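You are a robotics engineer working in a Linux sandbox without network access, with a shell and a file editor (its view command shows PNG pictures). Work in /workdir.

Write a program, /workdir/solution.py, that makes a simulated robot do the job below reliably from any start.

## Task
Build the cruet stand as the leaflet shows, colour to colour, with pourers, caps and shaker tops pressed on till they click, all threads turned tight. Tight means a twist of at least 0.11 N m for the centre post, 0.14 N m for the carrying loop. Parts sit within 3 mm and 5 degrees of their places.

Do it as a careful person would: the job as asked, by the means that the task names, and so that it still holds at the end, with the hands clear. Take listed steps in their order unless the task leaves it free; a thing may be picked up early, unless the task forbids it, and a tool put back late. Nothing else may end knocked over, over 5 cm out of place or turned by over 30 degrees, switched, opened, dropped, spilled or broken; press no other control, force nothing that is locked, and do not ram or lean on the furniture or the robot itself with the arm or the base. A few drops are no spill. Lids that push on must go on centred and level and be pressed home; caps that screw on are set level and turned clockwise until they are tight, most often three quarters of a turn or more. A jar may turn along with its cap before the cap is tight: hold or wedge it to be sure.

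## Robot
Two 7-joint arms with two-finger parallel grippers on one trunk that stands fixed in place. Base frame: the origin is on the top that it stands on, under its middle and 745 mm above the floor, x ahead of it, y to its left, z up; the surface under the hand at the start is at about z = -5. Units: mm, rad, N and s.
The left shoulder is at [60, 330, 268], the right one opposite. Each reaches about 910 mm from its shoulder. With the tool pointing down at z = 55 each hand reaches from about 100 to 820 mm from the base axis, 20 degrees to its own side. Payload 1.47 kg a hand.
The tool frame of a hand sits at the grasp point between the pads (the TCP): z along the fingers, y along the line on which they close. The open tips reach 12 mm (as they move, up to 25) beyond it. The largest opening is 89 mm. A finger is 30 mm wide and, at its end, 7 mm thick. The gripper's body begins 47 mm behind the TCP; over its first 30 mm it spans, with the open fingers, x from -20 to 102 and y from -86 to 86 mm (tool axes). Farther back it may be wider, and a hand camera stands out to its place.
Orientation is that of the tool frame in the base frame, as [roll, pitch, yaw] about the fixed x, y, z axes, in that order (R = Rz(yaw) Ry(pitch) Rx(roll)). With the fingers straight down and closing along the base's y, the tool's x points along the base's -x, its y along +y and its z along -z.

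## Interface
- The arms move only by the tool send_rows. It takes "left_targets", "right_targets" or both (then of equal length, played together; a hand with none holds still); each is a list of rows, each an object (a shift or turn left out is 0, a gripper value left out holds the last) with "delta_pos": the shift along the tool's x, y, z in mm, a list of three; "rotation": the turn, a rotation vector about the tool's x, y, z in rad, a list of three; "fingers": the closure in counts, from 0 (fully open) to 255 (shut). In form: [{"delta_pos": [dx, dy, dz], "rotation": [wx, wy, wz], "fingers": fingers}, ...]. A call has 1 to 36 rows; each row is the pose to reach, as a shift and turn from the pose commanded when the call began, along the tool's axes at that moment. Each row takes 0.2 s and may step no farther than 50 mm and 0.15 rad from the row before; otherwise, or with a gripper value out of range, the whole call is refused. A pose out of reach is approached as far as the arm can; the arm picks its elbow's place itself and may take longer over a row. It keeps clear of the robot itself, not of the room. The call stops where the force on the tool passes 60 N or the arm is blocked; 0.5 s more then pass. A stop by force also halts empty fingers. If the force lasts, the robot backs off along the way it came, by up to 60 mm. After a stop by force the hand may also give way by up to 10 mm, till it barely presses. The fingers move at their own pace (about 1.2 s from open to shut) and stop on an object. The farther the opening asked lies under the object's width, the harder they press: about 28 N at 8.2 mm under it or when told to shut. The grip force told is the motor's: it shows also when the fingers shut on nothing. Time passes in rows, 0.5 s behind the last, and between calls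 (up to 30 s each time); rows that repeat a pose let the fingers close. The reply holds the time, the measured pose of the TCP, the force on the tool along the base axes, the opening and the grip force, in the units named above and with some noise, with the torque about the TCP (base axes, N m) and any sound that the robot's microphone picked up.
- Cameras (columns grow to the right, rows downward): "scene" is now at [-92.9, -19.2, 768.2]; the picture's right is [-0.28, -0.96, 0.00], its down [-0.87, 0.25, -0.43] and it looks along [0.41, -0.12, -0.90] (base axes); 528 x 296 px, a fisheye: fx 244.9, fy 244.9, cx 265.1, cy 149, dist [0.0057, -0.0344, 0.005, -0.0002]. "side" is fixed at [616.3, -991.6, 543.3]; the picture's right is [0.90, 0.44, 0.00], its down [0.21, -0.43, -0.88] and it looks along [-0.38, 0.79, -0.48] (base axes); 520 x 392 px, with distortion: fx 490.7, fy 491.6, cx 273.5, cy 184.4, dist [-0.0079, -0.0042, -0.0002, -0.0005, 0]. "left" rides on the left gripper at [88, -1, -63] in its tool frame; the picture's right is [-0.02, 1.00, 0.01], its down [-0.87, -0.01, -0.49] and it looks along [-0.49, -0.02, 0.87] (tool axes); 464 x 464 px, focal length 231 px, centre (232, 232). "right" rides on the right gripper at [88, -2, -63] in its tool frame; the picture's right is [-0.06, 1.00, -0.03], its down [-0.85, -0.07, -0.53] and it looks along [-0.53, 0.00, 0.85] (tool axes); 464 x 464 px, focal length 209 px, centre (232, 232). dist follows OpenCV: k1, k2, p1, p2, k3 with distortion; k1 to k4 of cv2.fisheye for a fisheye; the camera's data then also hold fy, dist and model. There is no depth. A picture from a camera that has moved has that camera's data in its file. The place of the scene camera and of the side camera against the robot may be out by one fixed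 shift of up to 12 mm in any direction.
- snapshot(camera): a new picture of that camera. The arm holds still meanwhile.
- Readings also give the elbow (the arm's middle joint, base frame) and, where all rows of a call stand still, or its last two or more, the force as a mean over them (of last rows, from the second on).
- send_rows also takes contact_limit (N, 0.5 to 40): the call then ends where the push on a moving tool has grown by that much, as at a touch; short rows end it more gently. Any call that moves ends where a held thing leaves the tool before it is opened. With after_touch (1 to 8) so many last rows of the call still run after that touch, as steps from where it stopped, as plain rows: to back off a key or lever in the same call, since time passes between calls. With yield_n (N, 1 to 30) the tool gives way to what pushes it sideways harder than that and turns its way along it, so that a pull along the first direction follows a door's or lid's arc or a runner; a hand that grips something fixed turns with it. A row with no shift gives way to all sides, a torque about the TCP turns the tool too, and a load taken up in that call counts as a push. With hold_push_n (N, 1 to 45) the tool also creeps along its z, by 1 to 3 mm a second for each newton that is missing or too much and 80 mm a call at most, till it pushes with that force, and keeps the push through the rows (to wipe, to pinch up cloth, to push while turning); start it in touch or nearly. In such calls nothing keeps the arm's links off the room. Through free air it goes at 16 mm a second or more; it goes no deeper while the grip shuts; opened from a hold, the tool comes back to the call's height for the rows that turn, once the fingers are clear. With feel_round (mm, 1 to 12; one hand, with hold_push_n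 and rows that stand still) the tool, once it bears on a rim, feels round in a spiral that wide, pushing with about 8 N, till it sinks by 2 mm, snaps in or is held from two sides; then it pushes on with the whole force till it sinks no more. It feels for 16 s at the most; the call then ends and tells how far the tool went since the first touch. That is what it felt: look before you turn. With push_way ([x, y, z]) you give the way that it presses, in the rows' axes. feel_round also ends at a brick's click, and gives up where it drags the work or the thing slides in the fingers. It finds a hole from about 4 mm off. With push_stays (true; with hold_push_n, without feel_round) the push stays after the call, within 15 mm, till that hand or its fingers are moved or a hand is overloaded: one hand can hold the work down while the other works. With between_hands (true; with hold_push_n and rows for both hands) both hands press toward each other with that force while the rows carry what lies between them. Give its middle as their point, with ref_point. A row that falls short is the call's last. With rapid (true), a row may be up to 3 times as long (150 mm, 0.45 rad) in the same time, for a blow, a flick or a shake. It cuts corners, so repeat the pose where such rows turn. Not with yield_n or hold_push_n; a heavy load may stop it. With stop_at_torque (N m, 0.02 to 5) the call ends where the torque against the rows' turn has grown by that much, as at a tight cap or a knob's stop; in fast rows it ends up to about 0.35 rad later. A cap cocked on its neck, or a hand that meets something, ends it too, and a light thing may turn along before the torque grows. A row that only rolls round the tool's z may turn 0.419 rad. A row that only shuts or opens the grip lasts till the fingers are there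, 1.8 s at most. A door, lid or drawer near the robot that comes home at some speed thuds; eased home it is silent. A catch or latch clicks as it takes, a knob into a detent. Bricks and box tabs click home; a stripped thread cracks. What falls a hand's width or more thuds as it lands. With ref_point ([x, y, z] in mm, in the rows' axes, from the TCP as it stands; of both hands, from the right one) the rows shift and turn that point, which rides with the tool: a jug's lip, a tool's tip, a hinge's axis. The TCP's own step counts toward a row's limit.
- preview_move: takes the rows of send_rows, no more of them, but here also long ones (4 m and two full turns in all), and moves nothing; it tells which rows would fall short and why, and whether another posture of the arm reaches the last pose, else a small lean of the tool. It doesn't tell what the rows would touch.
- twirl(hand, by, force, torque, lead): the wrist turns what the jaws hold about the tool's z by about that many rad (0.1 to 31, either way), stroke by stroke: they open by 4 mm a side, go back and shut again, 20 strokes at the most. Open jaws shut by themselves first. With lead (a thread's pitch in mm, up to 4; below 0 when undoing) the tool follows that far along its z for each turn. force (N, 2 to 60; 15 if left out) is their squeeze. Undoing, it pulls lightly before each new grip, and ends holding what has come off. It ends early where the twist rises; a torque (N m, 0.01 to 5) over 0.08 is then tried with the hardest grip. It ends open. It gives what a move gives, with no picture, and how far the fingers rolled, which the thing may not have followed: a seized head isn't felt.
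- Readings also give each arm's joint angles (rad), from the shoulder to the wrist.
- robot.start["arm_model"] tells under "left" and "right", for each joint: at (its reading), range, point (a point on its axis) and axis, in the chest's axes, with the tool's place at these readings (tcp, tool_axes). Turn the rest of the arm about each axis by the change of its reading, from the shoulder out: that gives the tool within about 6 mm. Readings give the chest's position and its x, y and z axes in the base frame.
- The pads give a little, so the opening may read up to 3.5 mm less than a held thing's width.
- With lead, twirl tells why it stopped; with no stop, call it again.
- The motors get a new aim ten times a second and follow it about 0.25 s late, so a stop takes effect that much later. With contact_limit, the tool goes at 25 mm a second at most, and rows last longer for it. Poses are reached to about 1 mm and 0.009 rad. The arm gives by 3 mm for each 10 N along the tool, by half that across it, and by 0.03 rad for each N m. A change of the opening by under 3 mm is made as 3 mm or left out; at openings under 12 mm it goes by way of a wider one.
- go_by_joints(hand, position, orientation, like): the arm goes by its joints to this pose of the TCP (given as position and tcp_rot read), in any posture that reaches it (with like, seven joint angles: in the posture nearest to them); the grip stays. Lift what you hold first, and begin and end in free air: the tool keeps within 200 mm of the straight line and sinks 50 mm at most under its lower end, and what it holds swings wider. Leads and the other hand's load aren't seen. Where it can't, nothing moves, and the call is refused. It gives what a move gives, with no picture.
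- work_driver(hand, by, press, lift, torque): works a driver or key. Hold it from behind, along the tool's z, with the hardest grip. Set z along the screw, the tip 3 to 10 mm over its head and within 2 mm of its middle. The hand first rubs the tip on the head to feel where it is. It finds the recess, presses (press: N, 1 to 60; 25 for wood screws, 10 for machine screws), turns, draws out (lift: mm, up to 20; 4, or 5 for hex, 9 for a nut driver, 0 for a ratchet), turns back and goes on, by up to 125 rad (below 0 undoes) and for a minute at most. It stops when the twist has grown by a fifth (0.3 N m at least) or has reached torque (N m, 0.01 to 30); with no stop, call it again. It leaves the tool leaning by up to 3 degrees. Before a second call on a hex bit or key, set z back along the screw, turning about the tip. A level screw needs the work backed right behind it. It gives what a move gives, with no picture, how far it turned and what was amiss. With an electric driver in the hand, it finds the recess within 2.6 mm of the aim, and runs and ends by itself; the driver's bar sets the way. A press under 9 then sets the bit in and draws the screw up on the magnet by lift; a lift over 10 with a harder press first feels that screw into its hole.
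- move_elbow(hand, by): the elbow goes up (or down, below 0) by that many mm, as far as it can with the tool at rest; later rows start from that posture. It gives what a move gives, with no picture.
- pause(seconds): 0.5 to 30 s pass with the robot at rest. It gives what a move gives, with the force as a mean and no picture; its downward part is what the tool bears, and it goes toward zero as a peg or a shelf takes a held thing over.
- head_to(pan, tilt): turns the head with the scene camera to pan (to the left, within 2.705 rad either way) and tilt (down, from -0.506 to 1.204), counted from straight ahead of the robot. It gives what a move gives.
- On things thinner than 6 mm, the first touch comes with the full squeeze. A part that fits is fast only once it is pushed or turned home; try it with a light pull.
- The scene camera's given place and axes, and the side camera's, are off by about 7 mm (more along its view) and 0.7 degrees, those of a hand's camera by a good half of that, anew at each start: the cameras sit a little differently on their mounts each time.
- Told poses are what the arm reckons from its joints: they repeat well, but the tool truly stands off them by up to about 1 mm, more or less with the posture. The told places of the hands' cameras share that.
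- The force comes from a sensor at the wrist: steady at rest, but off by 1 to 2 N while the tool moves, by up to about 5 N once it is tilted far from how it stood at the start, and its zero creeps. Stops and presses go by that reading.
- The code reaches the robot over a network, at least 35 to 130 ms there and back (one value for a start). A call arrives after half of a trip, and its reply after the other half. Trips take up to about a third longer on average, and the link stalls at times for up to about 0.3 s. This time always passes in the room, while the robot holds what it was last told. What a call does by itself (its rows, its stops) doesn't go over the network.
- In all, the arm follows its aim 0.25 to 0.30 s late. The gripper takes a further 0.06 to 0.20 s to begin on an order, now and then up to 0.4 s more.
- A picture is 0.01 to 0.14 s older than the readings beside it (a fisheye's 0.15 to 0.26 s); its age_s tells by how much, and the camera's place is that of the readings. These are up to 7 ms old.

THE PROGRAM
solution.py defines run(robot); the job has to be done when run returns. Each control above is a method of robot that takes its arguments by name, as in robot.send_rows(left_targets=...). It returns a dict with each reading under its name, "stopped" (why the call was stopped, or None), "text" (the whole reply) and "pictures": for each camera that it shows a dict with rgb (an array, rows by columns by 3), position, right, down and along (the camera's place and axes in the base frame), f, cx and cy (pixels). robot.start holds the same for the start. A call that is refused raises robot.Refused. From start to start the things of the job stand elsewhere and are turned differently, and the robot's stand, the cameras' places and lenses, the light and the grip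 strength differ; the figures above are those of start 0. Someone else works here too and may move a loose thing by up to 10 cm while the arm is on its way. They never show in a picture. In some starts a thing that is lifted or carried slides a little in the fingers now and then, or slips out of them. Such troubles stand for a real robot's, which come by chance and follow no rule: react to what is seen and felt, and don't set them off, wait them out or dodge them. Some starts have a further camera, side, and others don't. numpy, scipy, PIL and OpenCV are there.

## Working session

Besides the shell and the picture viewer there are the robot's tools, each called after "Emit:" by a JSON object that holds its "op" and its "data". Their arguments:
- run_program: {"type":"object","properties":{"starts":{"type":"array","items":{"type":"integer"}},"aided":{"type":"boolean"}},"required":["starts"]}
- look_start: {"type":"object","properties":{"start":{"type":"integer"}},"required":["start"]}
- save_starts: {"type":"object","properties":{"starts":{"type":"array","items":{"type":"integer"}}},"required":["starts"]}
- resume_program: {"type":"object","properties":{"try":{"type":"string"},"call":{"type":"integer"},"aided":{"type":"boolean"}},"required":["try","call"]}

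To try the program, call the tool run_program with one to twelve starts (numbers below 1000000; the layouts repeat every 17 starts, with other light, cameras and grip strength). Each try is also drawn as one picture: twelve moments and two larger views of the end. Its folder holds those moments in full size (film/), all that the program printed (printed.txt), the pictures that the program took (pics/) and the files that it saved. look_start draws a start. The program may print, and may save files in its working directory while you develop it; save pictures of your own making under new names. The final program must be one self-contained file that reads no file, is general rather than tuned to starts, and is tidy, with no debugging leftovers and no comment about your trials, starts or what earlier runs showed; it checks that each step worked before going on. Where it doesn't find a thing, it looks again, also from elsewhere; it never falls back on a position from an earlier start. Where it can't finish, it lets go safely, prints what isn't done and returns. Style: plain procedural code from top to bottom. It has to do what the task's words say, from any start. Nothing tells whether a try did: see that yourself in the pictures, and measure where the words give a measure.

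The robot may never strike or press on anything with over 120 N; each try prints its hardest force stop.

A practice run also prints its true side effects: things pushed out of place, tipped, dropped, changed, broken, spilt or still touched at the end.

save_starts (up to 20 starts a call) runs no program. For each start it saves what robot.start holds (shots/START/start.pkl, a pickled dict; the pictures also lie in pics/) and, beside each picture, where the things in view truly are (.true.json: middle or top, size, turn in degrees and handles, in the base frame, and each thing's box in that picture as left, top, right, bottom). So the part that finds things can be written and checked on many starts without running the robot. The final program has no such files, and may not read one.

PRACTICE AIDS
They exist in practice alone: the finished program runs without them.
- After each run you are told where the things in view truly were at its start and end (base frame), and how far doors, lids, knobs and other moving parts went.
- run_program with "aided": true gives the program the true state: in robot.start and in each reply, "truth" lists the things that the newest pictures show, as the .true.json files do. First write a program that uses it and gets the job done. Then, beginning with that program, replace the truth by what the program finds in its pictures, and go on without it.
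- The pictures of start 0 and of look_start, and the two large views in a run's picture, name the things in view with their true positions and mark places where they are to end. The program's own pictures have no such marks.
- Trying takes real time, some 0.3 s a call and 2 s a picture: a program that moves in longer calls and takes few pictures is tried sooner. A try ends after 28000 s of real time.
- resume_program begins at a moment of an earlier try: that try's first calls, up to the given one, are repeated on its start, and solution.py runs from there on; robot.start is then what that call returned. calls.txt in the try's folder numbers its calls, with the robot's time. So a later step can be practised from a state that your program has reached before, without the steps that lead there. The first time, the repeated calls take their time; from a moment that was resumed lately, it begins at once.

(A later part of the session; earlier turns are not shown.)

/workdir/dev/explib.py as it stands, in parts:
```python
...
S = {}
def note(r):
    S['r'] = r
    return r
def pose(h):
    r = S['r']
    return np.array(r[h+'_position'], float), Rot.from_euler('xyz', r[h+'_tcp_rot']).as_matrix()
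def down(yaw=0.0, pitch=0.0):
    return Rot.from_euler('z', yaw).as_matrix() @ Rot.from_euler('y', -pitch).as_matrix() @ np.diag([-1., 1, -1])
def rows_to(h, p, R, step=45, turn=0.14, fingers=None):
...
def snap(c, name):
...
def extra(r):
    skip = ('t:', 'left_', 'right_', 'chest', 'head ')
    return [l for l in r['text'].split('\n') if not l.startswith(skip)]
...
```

View /tmp/m.png

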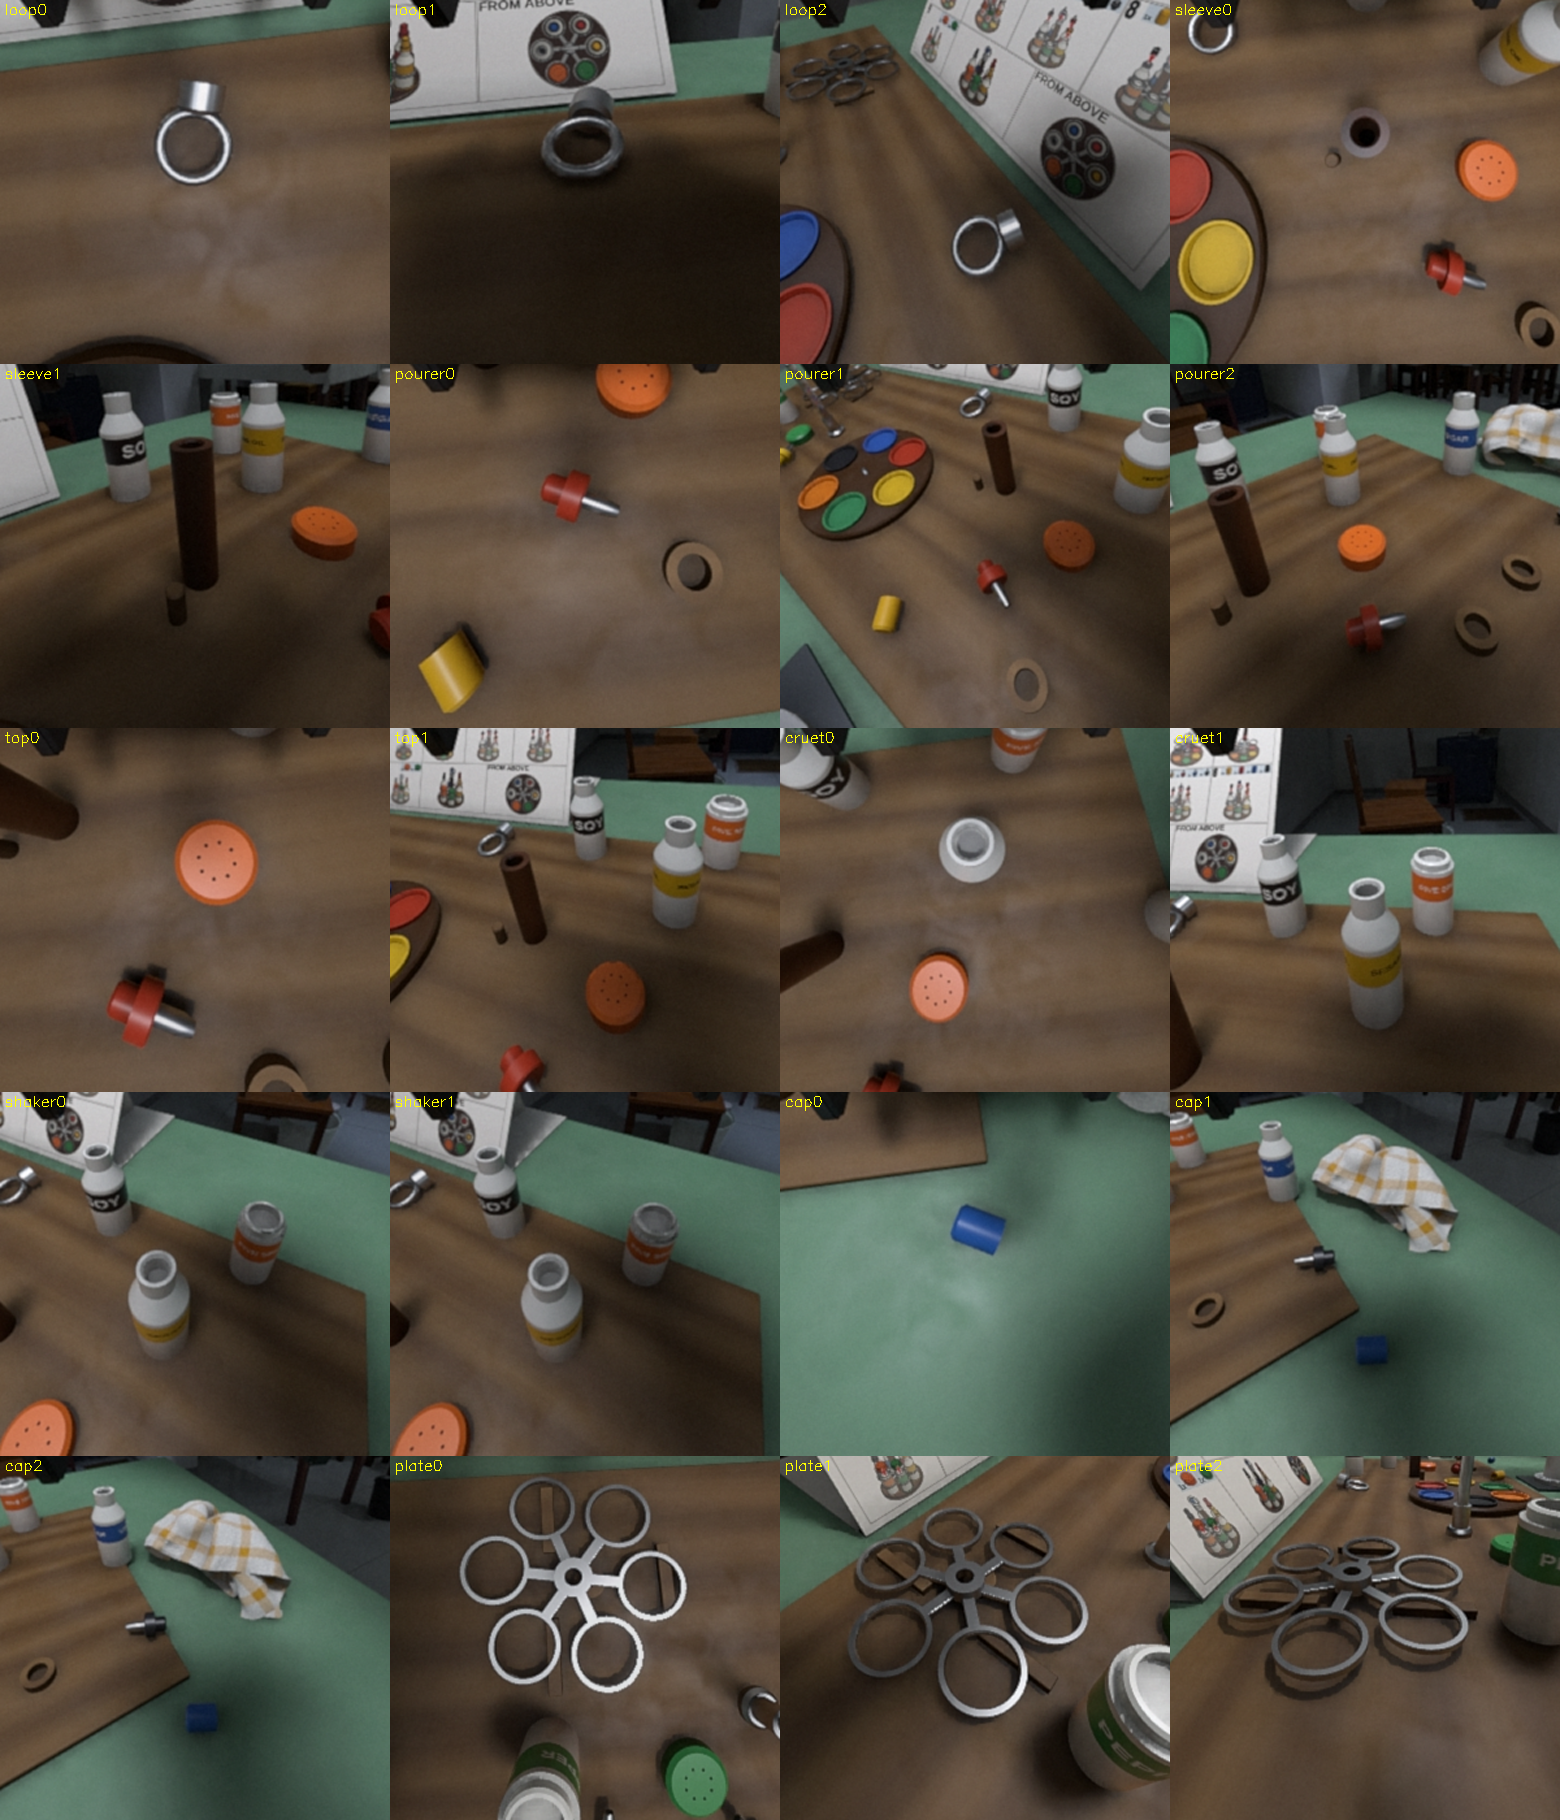

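View /tmp/m2.png

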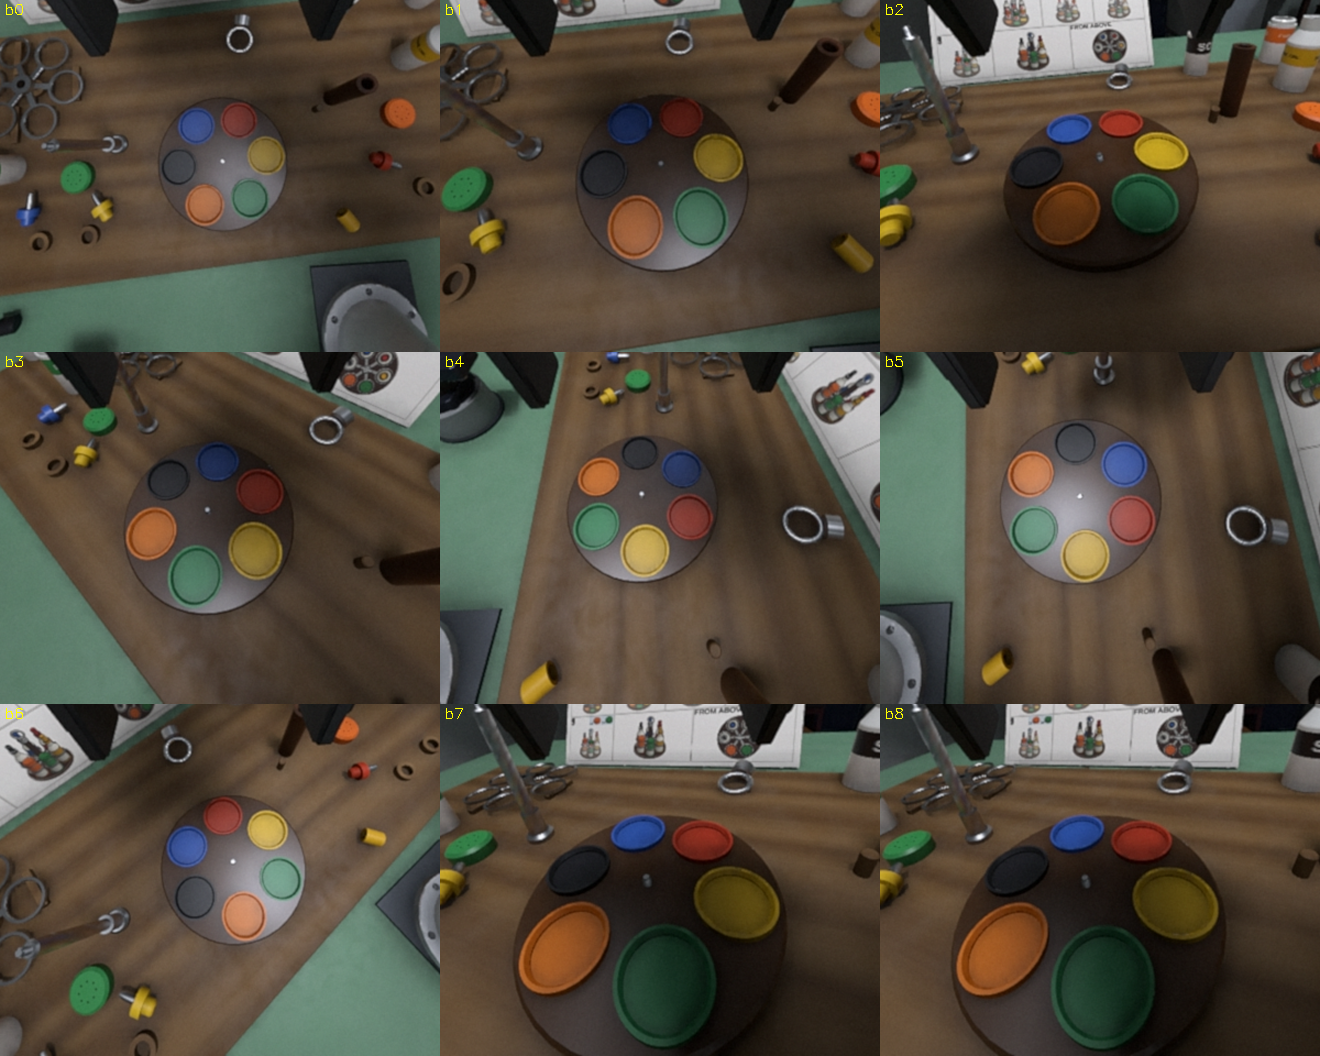

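```bash
cd /workdir
cat > dev/kin.py <<'EOF'
ARM = {}
def load_arms(start):
    axes = np.array(start['chest axes'], float).T
    chest = np.array(start['chest position'], float)
    for h, m in start['arm_model'].items():
        a = np.array(m['axis'], float); a /= np.linalg.norm(a, axis=1)[:, None]
        ARM[h] = dict(at=np.array(m['at']), lo=np.array(m['range'])[:, 0], hi=np.array(m['range'])[:, 1],
                      point=np.array(m['point']) + chest, axis=a, tcp=np.array(m['tcp']) + chest,
                      R=Rot.from_matrix(np.array(m['tool_axes']).T).as_matrix())
def skew(a):
    return np.array([[0, -a[2], a[1]], [a[2], 0, -a[0]], [-a[1], a[0], 0]])
def fk(h, q):
    m = ARM[h]; q = np.atleast_2d(q); n = len(q)
    R = np.tile(np.eye(3), (n, 1, 1)); t = np.zeros((n, 3))
    P = np.zeros((n, 7, 3)); A = np.zeros((n, 7, 3))
    for j in range(7):
        P[:, j] = R @ m['point'][j] + t
        A[:, j] = R @ m['axis'][j]
        K = skew(m['axis'][j]); d = (q[:, j] - m['at'][j])[:, None, None]
        R = R @ (np.eye(3) + np.sin(d)*K + (1-np.cos(d))*(K@K))
        t = P[:, j] - R @ m['point'][j]
    return R @ m['tcp'] + t, R @ m['R'], P, A
def ik(h, p, R, q, iters=40, margin=0.15):
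    m = ARM[h]; q = np.atleast_2d(q).copy()
    for it in range(iters):
        p1, R1, P, A = fk(h, q)
        e = np.hstack([(p - p1)/250, Rot.from_matrix(R @ R1.transpose(0, 2, 1)).as_rotvec()])
        J = np.concatenate([np.cross(A, p1[:, None] - P)/250, A], 2)
        dq = (J @ np.linalg.solve(J.transpose(0, 2, 1) @ J + 1e-3*np.eye(6), e[:, :, None]))[:, :, 0]
        q = np.clip(q + dq/np.maximum(1, np.abs(dq).max(1)/0.5)[:, None], m['lo']+margin, m['hi']-margin)
    return q, np.linalg.norm(e, axis=1) < 2e-3
def best_ik(h, p, R, n=200):
    m = ARM[h]; rng = np.random.default_rng(0)
    q = rng.uniform([-2, -1, -1.5, 1, -1.5, 0, -3], [2, 1, 1.5, 3, 1.5, 2.5, 3], (n, 7))
    q, ok = ik(h, np.asarray(p, float), R, q)
    q = q[ok]
    if not len(q): return None
    c = (((q - [0, 0, 0, 2, 0, 1.2, 0])*[0.5, 1, 1, 0.3, 1, 0.5, 0.3])**2).sum(1)
    return q[np.argmin(c)]
def goj(h, p, R, q=None):
    if q is None: q = best_ik(h, p, R)
    if q is None:
        print('no ik', p); return None
    t0 = time.time(); T0 = S['r']['t']; q0 = np.array(S['r'][h+'_joint angles'])
    try:
        r = note(S['robot'].go_by_joints(hand=h, position=list(map(float, p)), orientation=list(map(float, Rot.from_matrix(R).as_euler('xyz'))), like=list(map(float, q))))
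    except S['robot'].Refused as e:
        print('refused', np.round(p), np.round(q, 2), e, round(time.time()-t0, 1)); return None
    p1, R1 = pose(h); q1 = np.array(r[h+'_joint angles'])
    print('goj', h, np.round(p), np.round(q, 2), 'dq', np.round(np.abs(q1-q).max(), 3), 'trav', np.round(np.abs(q0-q).max(), 2), 'err', np.round(p1-p, 1), np.round(np.linalg.norm(Rot.from_matrix(R1@R.T).as_rotvec()), 4), 'fk', np.round(fk(h, q1)[0][0]-p1, 1), r['stopped'], round(r['t']-T0, 1), round(time.time()-t0, 1), [l for l in extra(r) if 'allow a turn' not in l])
    return r
np.set_printoptions(suppress=True, linewidth=200)
EOF
cat > dev/e3.py <<'EOF'
def run(robot):
    S['robot'] = robot; note(robot.start); load_arms(robot.start)
    pi = np.pi
    LOG = []
    for h, p, R in (('right', [400,-300,300], down(pi, 0)), ('left', [400,300,300], down(pi, 0)),
                 ('right', [300,-600,250], down(2.0, -0.7)), ('right', [350,0,250], down(-1.5, -0.7)), ('right', [350,-200,250], down(0.3, -0.7)),
                 ('right', [350,-200,250], down(1.2, 0.8)), ('right', [350,-200,250], down(pi, 0.8)),('right', [350,-200,250], down(-1.0, 0.8)),
                 ('right', [400,-300,300], down(pi, 0)),('right', [400,-310,300], down(pi, 0))):
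        if goj(h, p, R) is None: continue
        for d in ([0,0,0],[0,0,-40],[0,0,-80],[0,0,0],[0,0,0]):
            q0 = np.array(S['r'][h+'_joint angles'])
            r = note(robot.send_rows(**{h+'_targets': rows_to(h, np.array(p)+d, R, 20)}))
            q1 = np.array(r[h+'_joint angles'])
            qp, ok = ik(h, np.array(p)+d, R, q0, margin=0)
            print('   ', d, np.round(pose(h)[0]-p-d,1), 'moved', np.round(q1-q0,2), 'vs pred', np.round(q1-qp[0],2))
    h='left'
    for r_, lean in ((200,0),(150,0),(120,0),(100,0),(100,0.3),(90,0.3),(90,0.6)):
        d = np.array([np.cos(0.9), np.sin(0.9), 0])
        p = np.array([60,330,120])+d*(r_+30*lean)
        R = down(pi+0.9, lean)
        if goj(h, p, R) is None: continue
        print(robot.preview_move(left_targets=rows_to(h, np.array([60,330,25])+d*r_, R, 10))['text'])
    snap('side','s0'); snap('scene','s1')
EOF
cat dev/explib.py dev/kin.py dev/e3.py > solution.py
```

```text
(no output)
```

Emit:
{"op": "run_program", "data": {"starts": [0]}}

```text
start 0: the program ran to its end; ended at 92 s after 74 calls; force stops 1, the hardest at 62 N; side effects: none; picture: runs/006_start0/film.png
truly, at the start (base frame, mm): ring plate middle [413.0, 128.0, 17.0], turned -36.0 degrees; wooden sleeve middle [365.0, -325.0, 48.0], turned 89.0 degrees; soy cruet middle [495.0, -334.0, 54.0], turned -63.0 degrees; vinegar cruet middle [370.0, -596.0, 54.0], turned -5.0 degrees; chilli cruet middle [286.0, 279.0, 54.0], turned -12.0 degrees; sesame cruet middle [419.0, -445.0, 54.0], turned -16.0 degrees; pepper shaker middle [294.0, 144.0, 42.0], turned 29.0 degrees; spice shaker middle [519.0, -486.0, 42.0], turned 120.0 degrees; centre post middle [318.0, -8.0, 75.0], turned -154.0 degrees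; carrying loop middle [470.0, -197.0, 12.0], turned -103.0 degrees; black pourer middle [236.0, -595.0, 16.0], turned -125.0 degrees; black spout cap middle [101.0, 128.0, 5.0], turned -81.0 degrees; blue pourer middle [240.0, 105.0, 16.0], turned 180.0 degrees; blue spout cap middle [144.0, -606.0, 4.0], turned 154.0 degrees; red pourer middle [271.0, -379.0, 16.0], turned 69.0 degrees; red spout cap middle [147.0, 275.0, 13.0], turned 70.0 degrees
truly, at the end (base frame, mm): ring plate middle [413.0, 128.0, 17.0], turned -36.0 degrees; wooden sleeve middle [365.0, -325.0, 48.0], turned 89.0 degrees; soy cruet middle [495.0, -334.0, 54.0], turned -63.0 degrees; vinegar cruet middle [370.0, -596.0, 54.0], turned -5.0 degrees; chilli cruet middle [286.0, 279.0, 54.0], turned -12.0 degrees; sesame cruet middle [419.0, -445.0, 54.0], turned -16.0 degrees; pepper shaker middle [294.0, 144.0, 42.0], turned 29.0 degrees; spice shaker middle [519.0, -486.0, 42.0], turned 120.0 degrees; centre post middle [318.0, -8.0, 75.0], turned -154.0 degrees; carrying loop middle [470.0, -197.0, 12.0], turned -103.0 degrees; black pourer middle [236.0, -595.0, 16.0], turned -125.0 degrees; black spout cap middle [101.0, 128.0, 5.0], turned -81.0 degrees; blue pourer middle [240.0, 105.0, 16.0], turned 180.0 degrees; blue spout cap middle [144.0, -606.0, 4.0], turned 154.0 degrees; red pourer middle [271.0, -379.0, 16.0], turned 69.0 degrees; red spout cap middle [147.0, 275.0, 13.0], turned 70.0 degrees
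.4 0.2 0.4] moved [ 0.    0.03  0.01  0.09 -0.01 -0.12  0.01] vs pred [ 0.    0.    0.01 -0.   -0.01  0.    0.01]
    [0, 0, 0] [-0.8  0.   0. ] moved [-0.   -0.04 -0.01 -0.2   0.01  0.24 -0.01] vs pred [-0. -0. -0. -0.  0.  0. -0.]
    [0, 0, 0] [ 0.1 -0.6  0.4] moved [ 0. -0.  0.  0. -0. -0.  0.] vs pred [-0. -0. -0.  0.  0. -0. -0.]
goj left [184. 487. 120.] [-0.12 -1.29 -0.86  3.01 -0.84  1.37  0.68] dq 0.029 trav 0.89 err [ 0.1 -0.4 -0.2] 0.0027 fk [-0.  -0.3 -0. ] None 1.8 1.1 []
every row is in reach
goj left [153. 447. 120.] [-1.56 -0.49  0.46  2.79 -2.85 -0.81  2.69] dq 1.947 trav 2.21 err [ 22.2 104.2  28.4] 0.7631 fk [0.1 0.1 0.4] stopped (left hand): the force on the tool passed its limit at 62 N (the readings are from after the stop); the commanded pose is now the measured one 2.4 1.6 ['stops so far: 1, the hardest at 62 N', 'stopped (left hand): the force on the tool passed its limit at 62 N (the readings are from after the stop); the commanded pose is now the measured one']
left hand would fall short: row 12, 13, 14, 15, 16, 17 (row 12: joint 2, 4 at its end (1 is at the shoulder); short by 10.0 mm and 0.035 rad; another posture of the arm reaches the last pose)
refused [135. 424. 120.] [-1.57 -0.63  0.41  2.89 -2.83 -0.86  2.6 ] it found no way there; nothing moved 0.1
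refused [122. 408. 120.] [-1.54 -0.72  0.35  2.95 -2.85 -0.9   2.59] it found no way there; nothing moved 0.1
goj left [128. 415. 120.] [ 0.01 -1.57 -0.94  3.01 -0.72  1.85  0.85] dq 0.045 trav 0.92 err [-0.3  0.   0.2] 0.0037 fk [-0.   0.2  0.3] None 2.1 1.4 ['stops so far: 1, the hardest at 62 N']
left hand would fall short: row 10 (row 10: the arm would meet the robot's body; short by 5.0 mm and 0.0 rad; no clear posture reaches the last pose from here; it does with the tool turned by [-0.157, -0.192, 0.07] rad about the base axes)
goj left [122. 408. 120.] [ 0.15 -1.83 -1.01  3.   -0.78  2.07  1.04] dq 0.08 trav 0.22 err [-0.   0.3 -0.3] 0.0029 fk [0.2 0.4 0.2] None 1.0 0.6 ['stops so far: 1, the hardest at 62 N']
left hand would fall short: row 6, 7, 8, 9, 10 (row 6: the arm would meet the robot's body; short by 11.0 mm and 0.0 rad; no clear posture reaches the last pose from here; it does with the tool turned by [-0.262, -0.017, 0.052] rad about the base axes)
goj left [127. 415. 120.] [-0.78 -0.6  -0.12  2.9  -0.05  1.43  0.06] dq 0.016 trav 1.15 err [-0.1  0.1 -0.1] 0.0053 fk [-0.   0.6  0.1] None 2.2 1.4 ['stops so far: 1, the hardest at 62 N']
every row is in reach
```

```bash
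cd /workdir; cat $(ls -d runs/* | tail -1)/printed.txt | cut -c1-260
```

```text
goj right [ 400 -300  300] [ 0.07 -0.47  0.01  2.28  0.01  1.33  0.08] dq 0.004 trav 2.53 err [-0.2 -0.4  0.4] 0.0041 fk [0.4 0.2 0.1] None 3.7 2.3 []
    [0, 0, 0] [ 0.   0.  -0.6] moved [-0.    0.    0.01  0.   -0.01  0.    0.01] vs pred [-0.    0.    0.   -0.   -0.    0.    0.01]
    [0, 0, -40] [ 0.1  1.2 -0.1] moved [ 0.    0.01 -0.    0.11  0.01 -0.12 -0.01] vs pred [ 0. -0.  0. -0.  0. -0. -0.]
    [0, 0, -80] [ 0.4 -0.6  0.1] moved [-0.    0.03 -0.    0.09  0.   -0.12 -0.  ] vs pred [ 0.    0.   -0.   -0.    0.    0.   -0.01]
    [0, 0, 0] [-0.7 -0.1  0.5] moved [-0.   -0.04  0.01 -0.2  -0.01  0.24  0.02] vs pred [-0.   -0.    0.01 -0.   -0.    0.    0.01]
    [0, 0, 0] [ 0.5 -0.3 -0.8] moved [ 0.    0.   -0.01  0.    0.01 -0.01 -0.02] vs pred [ 0.    0.   -0.    0.    0.   -0.01 -0.01]
goj left [400 300 300] [ 0.07 -0.47  0.02  2.28  0.01  1.33  0.08] dq 0.015 trav 2.8 err [ 0.1  0.1 -0.2] 0.0046 fk [-0.   0.4  0.6] None 4.0 2.4 []
    [0, 0, 0] [-0.2 -0.4 -0.2] moved [ 0.   -0.    0.01  0.   -0.01 -0.    0.01] vs pred [-0.   -0.    0.    0.   -0.   -0.    0.01]
    [0, 0, -40] [0.1 0.3 0.6] moved [ 0.    0.01 -0.01  0.1   0.01 -0.12 -0.02] vs pred [ 0.   -0.   -0.   -0.    0.    0.   -0.01]
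    [0, 0, -80] [-0.3  0.2 -0.3] moved [-0.    0.03  0.01  0.1  -0.   -0.12  0.01] vs pred [-0. -0.  0.  0. -0.  0.  0.]
    [0, 0, 0] [ 0.6 -0.4 -0.2] moved [ 0.   -0.04 -0.01 -0.2   0.    0.24 -0.  ] vs pred [-0.  0. -0.  0.  0. -0.  0.]
    [0, 0, 0] [-0.7  0.  -0.2] moved [ 0. -0.  0.  0.  0.  0. -0.] vs pred [-0. -0. -0.  0.  0. -0. -0.]
goj right [ 300 -600  250] [-0.94 -0.85  0.18  2.94 -0.26  0.4   0.57] dq 0.004 trav 1.0 err [ 0.4  0.1 -0.2] 0.0024 fk [-0.1 -0.3  0.4] None 2.0 1.4 []
    [0, 0, 0] [-0.5  0.2 -0.2] moved [ 0.   -0.01 -0.    0.   -0.    0.    0.  ] vs pred [ 0. -0. -0.  0. -0.  0.  0.]
    [0, 0, -40] [0.4 0.  0.1] moved [-0.07  0.09  0.06  0.08 -0.03 -0.18  0.06] vs pred [-0.   -0.    0.    0.    0.   -0.01 -0.  ]
    [0, 0, -80] [-0.1 -0.1 -0.2] moved [-0.16  0.12  0.15  0.05 -0.05 -0.21  0.08] vs pred [-0.   -0.    0.    0.    0.01 -0.01 -0.  ]
    [0, 0, 0] [0.1 0.2 0.2] moved [ 0.23 -0.21 -0.21 -0.13  0.08  0.39 -0.14] vs pred [-0.05 -0.01  0.07  0.    0.11 -0.01 -0.08]
    [0, 0, 0] [0.4 0.  0.2] moved [ 0.   -0.   -0.    0.    0.   -0.01  0.  ] vs pred [ 0. -0. -0.  0.  0. -0. -0.]
goj right [350   0 250] [ 0.78 -0.35 -0.13  2.5   0.83  0.75 -1.55] dq 0.012 trav 2.13 err [-0.5  0.3  0.2] 0.0028 fk [ 0.3 -0.5 -0.4] None 3.3 2.0 []
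    [0, 0, 0] [ 0.7 -0.5  0.1] moved [-0.  0. -0. -0.  0.  0. -0.] vs pred [-0.  0. -0. -0. -0.  0.  0.]
    [0, 0, -40] [ 0.1 -0.1 -0.3] moved [ 0.03  0.07 -0.02  0.04  0.11 -0.07 -0.13] vs pred [-0.    0.    0.   -0.   -0.    0.01 -0.01]
    [0, 0, -80] [ 0.6 -0.1 -0.4] moved [ 0.03  0.09 -0.01  0.03  0.15 -0.07 -0.15] vs pred [-0.01  0.    0.01  0.    0.01 -0.   -0.  ]
    [0, 0, 0] [-0.9  0.5  1. ] moved [-0.07 -0.16  0.04 -0.06 -0.25  0.14  0.29] vs pred [-0.04 -0.    0.04  0.    0.01  0.01 -0.  ]
    [0, 0, 0] [ 0.5  0.3 -0.1] moved [ 0.  0. -0. -0.  0.  0. -0.] vs pred [ 0. -0.  0.  0.  0. -0.  0.]
goj right [ 350 -200  250] [-0.81  0.21  1.27  1.92 -0.06  1.85 -2.9 ] dq 0.013 trav 1.57 err [-0.1 -0.3  0.3] 0.0033 fk [0.4 0.2 0.4] None 2.6 1.8 []
    [0, 0, 0] [-0.2 -0.1  0.2] moved [ 0.01  0.   -0.    0.   -0.    0.    0.  ] vs pred [ 0.   -0.01  0.    0.    0.   -0.   -0.  ]
    [0, 0, -40] [-0.4  0.5 -1. ] moved [ 0.05  0.09 -0.04  0.07 -0.05 -0.1   0.05] vs pred [ 0.01  0.01 -0.01 -0.   -0.    0.    0.  ]
    [0, 0, -80] [-0.3 -0.4  0.3] moved [ 0.04  0.06 -0.04  0.06 -0.05 -0.1   0.04] vs pred [ 0.   -0.01 -0.    0.    0.   -0.    0.  ]
    [0, 0, 0] [0.8 0.2 0.1] moved [-0.09 -0.15  0.08 -0.14  0.1   0.2  -0.09] vs pred [ 0.01 -0.01 -0.02 -0.    0.01 -0.   -0.01]
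    [0, 0, 0] [-0.1  0.3 -0.1] moved [ 0. -0.  0.  0. -0.  0. -0.] vs pred [-0. -0.  0.  0. -0. -0. -0.]
goj right [ 350 -200  250] [ 0.26 -0.89 -0.23  2.88  0.71  0.88  1.62] dq 0.028 trav 4.54 err [ 0.1 -0.4 -0.2] 0.0034 fk [0.2 0.1 0.3] None 5.9 3.6 []
    [0, 0, 0] [ 0.5  0.5 -0.2] moved [ 0.  0.  0.  0.  0. -0.  0.] vs pred [ 0.    0.01  0.   -0.   -0.    0.   -0.  ]
    [0, 0, -40] [-0.8 -0.2  0.1] moved [ 0.04  0.05 -0.03  0.08  0.08 -0.11 -0.12] vs pred [-0.   -0.01  0.    0.01  0.01 -0.   -0.  ]
    [0, 0, -80] [ 0.9 -0.2  0.8] moved [ 0.08  0.12 -0.05  0.03  0.11 -0.11 -0.16] vs pred [-0.01  0.01  0.   -0.01  0.    0.01 -0.  ]
    [0, 0, 0] [-0.3  0.8 -1.2] moved [-0.12 -0.18  0.09 -0.1  -0.19  0.22  0.28] vs pred [-0.01 -0.    0.01  0.    0.01 -0.01  0.  ]
    [0, 0, 0] [ 0.  -0.3  0.1] moved [-0.    0.   -0.   -0.   -0.    0.01 -0.  ] vs pred [-0.   -0.01  0.    0.   -0.   -0.    0.  ]
goj right [ 350 -200  250] [0.2  0.12 0.06 1.89 0.19 1.9  0.25] dq 0.042 trav 1.35 err [0.4 0.1 0.2] 0.0032 fk [-0.1 -0.4 -0.1] None 2.4 1.6 []
    [0, 0, 0] [ 0.1  0.1 -0.1] moved [0. 0. 0. 0. 0. 0. 0.] vs pred [-0. -0. -0. -0. -0. -0.  0.]
    [0, 0, -40] [-0.7 -0.8 -0.2] moved [ 0.    0.04  0.    0.07  0.   -0.1  -0.02] vs pred [-0. -0. -0.  0.  0.  0.  0.]
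    [0, 0, -80] [-0.2  0.5 -0.4] moved [ 0.    0.06  0.    0.05 -0.01 -0.1  -0.02] vs pred [-0.    0.01  0.   -0.    0.    0.    0.  ]
    [0, 0, 0] [-0.1  0.   0.2] moved [-0.01 -0.1   0.   -0.12  0.01  0.21  0.04] vs pred [-0. -0.  0.  0. -0. -0. -0.]
    [0, 0, 0] [0.1 0.  0.6] moved [ 0.  0.  0. -0.  0.  0.  0.] vs pred [-0. -0. -0. -0. -0.  0. -0.]
goj right [ 350 -200  250] [ 0.65 -0.41  0.26  2.5  -0.67  1.38 -1.02] dq 0.006 trav 1.27 err [ 0.1 -0.5 -0.7] 0.0052 fk [ 0.  -0.   0.3] None 2.3 1.3 []
    [0, 0, 0] [ 0.2 -0.1  0.7] moved [-0.    0.01  0.   -0.01  0.    0.01  0.  ] vs pred [-0.  0.  0. -0.  0.  0.  0.]
    [0, 0, -40] [ 0.   0.5 -0.4] moved [-0.01  0.06  0.01  0.06 -0.03 -0.09  0.09] vs pred [-0.  0.  0. -0. -0.  0.  0.]
    [0, 0, -80] [-0.5 -0.5  0.8] moved [-0.01  0.08  0.01  0.05 -0.04 -0.08  0.09] vs pred [-0. -0.  0.  0.  0.  0. -0.]
    [0, 0, 0] [-0.1 -0.1 -0.4] moved [ 0.02 -0.15 -0.01 -0.1   0.08  0.17 -0.18] vs pred [ 0.   -0.   -0.01  0.    0.   -0.    0.  ]
    [0, 0, 0] [0.2 1.  0.4] moved [ 0.    0.01  0.   -0.01  0.    0.    0.  ] vs pred [-0.  0.  0. -0.  0.  0.  0.]
goj right [ 400 -300  300] [ 0.07 -0.47  0.01  2.28  0.01  1.33  0.08] dq 0.006 trav 1.1 err [ 0.4 -0.6 -0.1] 0.0057 fk [-0.2 -0.   0.3] None 2.0 1.2 []
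    [0, 0, 0] [-0.7  0.6 -0.4] moved [ 0. -0.  0.  0.  0. -0.  0.] vs pred [ 0. -0. -0.  0.  0. -0.  0.]
    [0, 0, -40] [0.7 0.1 0.7] moved [-0.    0.01  0.01  0.1  -0.01 -0.11  0.  ] vs pred [-0.    0.    0.01 -0.01 -0.01  0.    0.  ]
    [0, 0, -80] [-0.3 -0.1 -0.1] moved [ 0.    0.03 -0.    0.1   0.01 -0.12 -0.  ] vs pred [ 0. -0. -0.  0.  0.  0. -0.]
    [0, 0, 0] [-0.5 -0.4 -0.1] moved [-0.   -0.04 -0.   -0.2   0.    0.24  0.  ] vs pred [-0. -0. -0.  0.  0. -0. -0.]
    [0, 0, 0] [1.  0.6 0. ] moved [ 0.  0.  0. -0.  0.  0.  0.] vs pred [-0.  0.  0. -0.  0. -0. -0.]
goj right [ 400 -310  300] [ 0.05 -0.47  0.01  2.28  0.    1.33  0.05] dq 0.018 trav 0.03 err [ 0.6  0.1 -0.4] 0.0016 fk [-0.3  0.5  0. ] None 0.9 0.6 []
    [0, 0, 0] [-0.1 -0.6  0.6] moved [ 0. -0.  0. -0. -0.  0.  0.] vs pred [ 0. -0. -0. -0.  0.  0. -0.]
    [0, 0, -40] [-0.7  0.  -0.6] moved [-0.    0.01  0.    0.11  0.   -0.12  0.  ] vs pred [-0. -0. -0.  0.  0. -0. -0.]
    [0, 0, -80] [0.4 0.2 0.4] moved [ 0.    0.03  0.01  0.09 -0.01 -0.12  0.01] vs pred [ 0.    0.    0.01 -0.   -0.01  0.    0.01]
    [0, 0, 0] [-0.8  0.   0. ] moved [-0.   -0.04 -0.01 -0.2   0.01  0.24 -0.01] vs pred [-0. -0. -0. -0.  0.  0. -0.]
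    [0, 0, 0] [ 0.1 -0.6  0.4] moved [ 0. -0.  0.  0. -0. -0.  0.] vs pred [-0. -0. -0.  0.  0. -0. -0.]
goj left [184. 487. 120.] [-0.12 -1.29 -0.86  3.01 -0.84  1.37  0.68] dq 0.029 trav 0.89 err [ 0.1 -0.4 -0.2] 0.0027 fk [-0.  -0.3 -0. ] None 1.8 1.1 []
every row is in reach
goj left [153. 447. 120.] [-1.56 -0.49  0.46  2.79 -2.85 -0.81  2.69] dq 1.947 trav 2.21 err [ 22.2 104.2  28.4] 0.7631 fk [0.1 0.1 0.4] stopped (left hand): the force on the tool passed its limit at 62 N (the readings are from after the stop); the commanded p
left hand would fall short: row 12, 13, 14, 15, 16, 17 (row 12: joint 2, 4 at its end (1 is at the shoulder); short by 10.0 mm and 0.035 rad; another posture of the arm reaches the last pose)
refused [135. 424. 120.] [-1.57 -0.63  0.41  2.89 -2.83 -0.86  2.6 ] it found no way there; nothing moved 0.1
refused [122. 408. 120.] [-1.54 -0.72  0.35  2.95 -2.85 -0.9   2.59] it found no way there; nothing moved 0.1
goj left [128. 415. 120.] [ 0.01 -1.57 -0.94  3.01 -0.72  1.85  0.85] dq 0.045 trav 0.92 err [-0.3  0.   0.2] 0.0037 fk [-0.   0.2  0.3] None 2.1 1.4 ['stops so far: 1, the hardest at 62 N']
left hand would fall short: row 10 (row 10: the arm would meet the robot's body; short by 5.0 mm and 0.0 rad; no clear posture reaches the last pose from here; it does with the tool turned by [-0.157, -0.192, 0.07] rad about the base axes)
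goj left [122. 408. 120.] [ 0.15 -1.83 -1.01  3.   -0.78  2.07  1.04] dq 0.08 trav 0.22 err [-0.   0.3 -0.3] 0.0029 fk [0.2 0.4 0.2] None 1.0 0.6 ['stops so far: 1, the hardest at 62 N']
left hand would fall short: row 6, 7, 8, 9, 10 (row 6: the arm would meet the robot's body; short by 11.0 mm and 0.0 rad; no clear posture reaches the last pose from here; it does with the tool turned by [-0.262, -0.017, 0.052] rad about the base axes)
goj left [127. 415. 120.] [-0.78 -0.6  -0.12  2.9  -0.05  1.43  0.06] dq 0.016 trav 1.15 err [-0.1  0.1 -0.1] 0.0053 fk [-0.   0.6  0.1] None 2.2 1.4 ['stops so far: 1, the hardest at 62 N']
every row is in reach
```

```bash
cd /workdir
cat > dev/vis.py <<'EOF'
import numpy as np, cv2, pickle
from scipy.spatial.transform import Rotation as Rot
UP = np.array([0., 0, 1])
def unit(v):
    v = np.asarray(v, float)
    return v / (np.linalg.norm(v, axis=-1, keepdims=True) + 1e-12)
def solid(profile, at=(0, 0, 0), axis=(0, 0, 1), tag='body'):
    pr = np.array(profile, float)
    z0 = pr[:, 1].min() - 1
    mask = np.zeros((int((pr[:, 1].max() - z0 + 1) * 4) + 1, int((pr[:, 0].max() + 1) * 4) + 1), np.uint8)
    cv2.fillPoly(mask, [np.round((pr - [0, z0]) * 64).astype(np.int32)], 1, shift=4)
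    mask = cv2.erode(mask, np.ones((3, 3), np.uint8))
    return dict(profile=pr, at=np.array(at, float), axis=np.array(axis, float), mask=mask.astype(bool), z0=z0, tag=tag)
def inside(shape, X):
    hit = np.zeros(X.shape[:-1], bool)
    for s in shape:
        d = X - s['at']; z = d @ s['axis']
        r = np.sqrt(np.maximum((d * d).sum(-1) - z * z, 0))
        m = s['mask']
        hit |= m[np.clip(np.round((z - s['z0']) * 4).astype(int), 0, m.shape[0] - 1), np.minimum(np.round(r * 4).astype(int), m.shape[1] - 1)]
    return hit
def raw_outline(shape, eye, nring=24, nline=6):
    Xs, Ts, Os, keep, sil, tags = [], [], [], [], [], []
    for si, s in enumerate(shape):
        a = s['axis']; d = eye - s['at']; h = d @ a
        u = d - h * a + 1e-6; rho = np.linalg.norm(u); u = u / rho; v = np.cross(a, u)
        pr = s['profile']; e = np.roll(pr, -1, 0) - pr
        nrm = unit(np.c_[e[:, 1], -e[:, 0]])
        ang = (np.arange(nring) + 0.5) * 2 * np.pi / nring
        rad = np.cos(ang)[:, None] * u + np.sin(ang)[:, None] * v
        for i, (r, z) in enumerate(pr):
            if r > 0:
                f = [(rho * np.cos(ang) - r) * n[0] + (h - z) * n[1] > 0 for n in (nrm[i - 1], nrm[i])]
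                Xs.append(s['at'] + r * rad + z * a); Ts.append(np.cross(a, rad))
                o = nrm[i - 1] + nrm[i]; Os.append(o[0] * rad + o[1] * a)
                sil.append(f[0] != f[1]); keep.append((f[0] != f[1]) | (f[0] & (nrm[i - 1] @ nrm[i] < 0.6))); tags.append(np.full(nring, si))
            if abs(e[i, 1]) > 1e-9 and max(r, r + e[i, 0]) > 0:
                c = (r - (h - z) * nrm[i, 1] / nrm[i, 0]) / rho
                t = (np.arange(nline) + 0.5)[:, None] / nline
                for sg in (-1, 1):
                    w = np.clip(c, -1, 1) * u + sg * np.sqrt(max(1 - c * c, 0)) * v
                    Xs.append(s['at'] + (r + t * e[i, 0]) * w + (z + t * e[i, 1]) * a)
                    Ts.append(np.tile(unit(e[i, 0] * w + e[i, 1] * a), (nline, 1))); Os.append(np.tile(nrm[i, 0] * w + nrm[i, 1] * a, (nline, 1)))
                    keep.append(np.full(nline, abs(c) < 1)); sil.append(np.ones(nline, bool)); tags.append(np.full(nline, si))
    X, T, O = map(np.vstack, (Xs, Ts, Os))
    N = unit(np.cross(T, eye - X)); N *= np.where((N * O).sum(1) < 0, -1, 1)[:, None]
    return X, N, np.hstack(keep), np.hstack(sil), np.hstack(tags)
def seen(shape, X, N, eye):
    ray = unit(eye - X); t = np.r_[np.arange(1, 12, 1.0), np.arange(12, 60, 2.0), np.arange(60, 150, 5)]
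    vis = ~inside(shape, X[:, None] + ray[:, None] * t[:, None]).any(1)
    outer = ~inside(shape, (X + 0.8 * N)[:, None] + ray[:, None] * np.r_[-t, 0, t][:, None]).any(1)
    return vis, outer
def load(f, cal=np.zeros(6)):
    p = pickle.load(open(f, 'rb'))
    p['A0'] = Rot.from_matrix(np.c_[p['right'], p['down'], p['along']]).as_matrix(); p['p0'] = np.array(p['position'], float)
    p['img'] = cv2.GaussianBlur(p['rgb'].astype(np.float32), (0, 0), 0.6)
    return recal(p, cal)
def recal(p, cal):
    p = dict(p)
    p['A'] = p['A0'] @ Rot.from_rotvec(np.array(cal[3:6]) / 200).as_matrix(); p['eye'] = p['p0'] + p['A0'] @ cal[:3]
    return p
def project(v, X):
    d = (X - v['eye']) @ v['A']
    return d[..., :2] / d[..., 2:] * v['f'] + [v['cx'] - 0.5, v['cy'] - 0.5]
def ray(v, px):
    px = np.asarray(px, float)
    return unit(np.concatenate([(px - [v['cx'] - 0.5, v['cy'] - 0.5]) / v['f'], np.ones(px.shape[:-1] + (1,))], -1) @ v['A'].T)
def sample(img, px):
    return cv2.remap(img, px.astype(np.float32), None, cv2.INTER_LINEAR, borderMode=cv2.BORDER_REPLICATE)
def edges(v, X, N, w):
    p = project(v, X); n = unit(project(v, X + 0.1 * N) - p)
    t = np.arange(-w - 1, w + 1.01, 0.25)
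    prof = sample(v['img'], p[:, None] + n[:, None] * t[:, None])
    g = np.linalg.norm(prof[:, 6:] - prof[:, :-6], axis=2); t = t[3:-3]
    k = np.argmax(g * np.exp(-0.5 * (t / w) ** 2), 1)
    win = np.abs(t[None] - t[k][:, None]) <= 1.26
    top = g[np.arange(len(k)), k]
    ww = np.maximum(g - 0.6 * top[:, None], 0) * win + 1e-9
    ok = (p > 4).all(1) & (p < 460).all(1)
    return p, n, (ww * t).sum(1) / ww.sum(1), top / (top + 20) * ok
def fit(model, x, views, widths=(4, 3, 2, 1.5, 1.5, 1.2), only_outer=True, prior=None, verbose=True):
    # model(x, view) -> (view, shape, origin, R)
    x = np.array(x, float); x0 = x.copy()
    def pts(x, v):
        v, shape, o, R = model(x, v); eye = (v['eye'] - o) @ R
        X, N, keep, sil, tag = raw_outline(shape, eye)
        return v, shape, o, R, eye, X, N, keep
    for w in widths:
        Js, ds, ws = [], [], []
        for v0 in views:
            v, shape, o, R, eye, X, N, keep = pts(x, v0)
            vis, outer = seen(shape, X, N, eye)
            m = keep & vis & (outer | (not only_outer))
            p, n, d, wt = edges(v, X[m] @ R.T + o, N[m] @ R.T, w)
            J = []
            for i in range(len(x)):
                x1 = x.copy(); x1[i] += 0.02
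                v1, _, o1, R1, _, X1, _, _ = pts(x1, v0)
                J.append(((project(v1, X1[m] @ R1.T + o1) - p) * n).sum(1) / 0.02)
            Js.append(np.array(J).T); ds.append(d); ws.append(wt)
        J, d, wt = np.vstack(Js), np.hstack(ds), np.hstack(ws)
        dx = np.zeros(len(x)); P = np.diag(1 / np.array(prior if prior is not None else [30] * len(x), float) ** 2)
        for k in range(6):
            r = d - J @ dx; W = wt / (1 + (r / (0.3 * w)) ** 2)
            H = J.T @ (J * W[:, None]) + P
            dx = np.linalg.solve(H, J.T @ (W * d) + P @ (x0 - x))
        x += dx
    if verbose: print('x', np.round(x, 2), '\n   sd', np.round(np.sqrt(np.diag(np.linalg.inv(H))) * 0.5, 2), 'res', np.round(np.median(np.abs(r)), 3), [float(np.round(np.median(np.abs(a)), 2)) for a in ds])
    return x
def overlay(model, x, views, out, size=60, sc=5, cols=4, gain=1.3):
    ims = []
    for v0 in views:
        v, shape, o, R = model(x, v0); eye = (v['eye'] - o) @ R
        X, N, keep, sil, tag = raw_outline(shape, eye); vis, outer = seen(shape, X, N, eye); m = keep & vis
        p = project(v, X[m] @ R.T + o); c = (p.max(0) + p.min(0)) / 2
        s = size * sc / max(size, np.ptp(p, axis=0).max() * 1.2)
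        M = np.array([[s, 0, size * sc / 2 - c[0] * s], [0, s, size * sc / 2 - c[1] * s]])
        im = cv2.warpAffine(np.clip(v['rgb'][:, :, ::-1] * gain, 0, 255).astype(np.uint8), M, (size * sc, size * sc), flags=cv2.INTER_CUBIC)
        for q, ou in zip(p * s + M[:, 2], outer[m]): cv2.circle(im, tuple(np.round(q * 4).astype(int)), 3, (0, 255, 0) if ou else (255, 0, 255), -1, cv2.LINE_AA, 2)
        ims.append(im[::-1, ::-1])
    if out is None: return ims
    tile(ims, out, cols)
def tile(ims, out, cols):
    ims = list(ims)
    while len(ims) % cols: ims.append(np.zeros_like(ims[0]))
    cv2.imwrite(out, np.vstack([np.hstack(ims[i:i + cols]) for i in range(0, len(ims), cols)]))
np.set_printoptions(suppress=True, linewidth=200)
EOF
cat > dev/g1.py <<'EOF'
from vis import *
V = [load(f'../runs/005_start0/b{i}.pkl') for i in range(8)]
def model(x, v):
    R, rw, hw = x[4:7]
    shape = [solid([(0,0),(rw,0),(rw,hw),(0,hw)], at=(R*np.cos(a), R*np.sin(a), 0)) for a in np.arange(6)*np.pi/3]
    v = recal(v, x[7:13]); v['f'] = v['f'] + x[13]
    return v, shape, x[:3], Rot.from_euler('z', x[3]/57.3).as_matrix()
x = [305,-165,15,36,60,24,4,0,0,0,0,0,0,0]
v=V[0]; 
for px in ([432-222/1.1,320-161/1.1],):
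    d=ray(v,px); c=v['eye']+d*(20-v['eye'][2])/d[2]; print(c); x[:2]=c[:2]
x = fit(model, x, V, widths=(8,8,5,4,3,2,1.5,1.5), prior=[30]*13+[0.001])
overlay(model, x, V, '/tmp/m.png', size=80, sc=4)
x = fit(model, x, V, widths=(2,1.5,1.5), prior=[30]*13+[10])
EOF
cd dev; python3 g1.py
```

```text
[ 285.85645655 -155.61766621   20.        ]
x [ 285.33 -157.12   19.82   33.6    60.54   25.62    0.09   -1.41    2.73   -0.64    1.12    0.72   -0.1     0.  ] 
   sd [0.06 0.06 0.17 0.09 0.1  0.05 0.12 0.15 0.32 0.33 0.18 0.14 0.32 0.  ] res 0.229 [0.35, 0.22, 0.17, 0.25, 0.19, 0.27, 0.3, 0.13]
x [ 285.52 -157.11   19.73   33.61   60.05   25.41    0.07   -1.44    2.38    0.19    1.27    0.73   -0.09    1.44] 
   sd [0.08 0.06 0.17 0.09 0.16 0.07 0.12 0.15 0.33 0.4  0.19 0.14 0.32 0.38] res 0.214 [0.36, 0.21, 0.17, 0.25, 0.19, 0.27, 0.28, 0.16]
```

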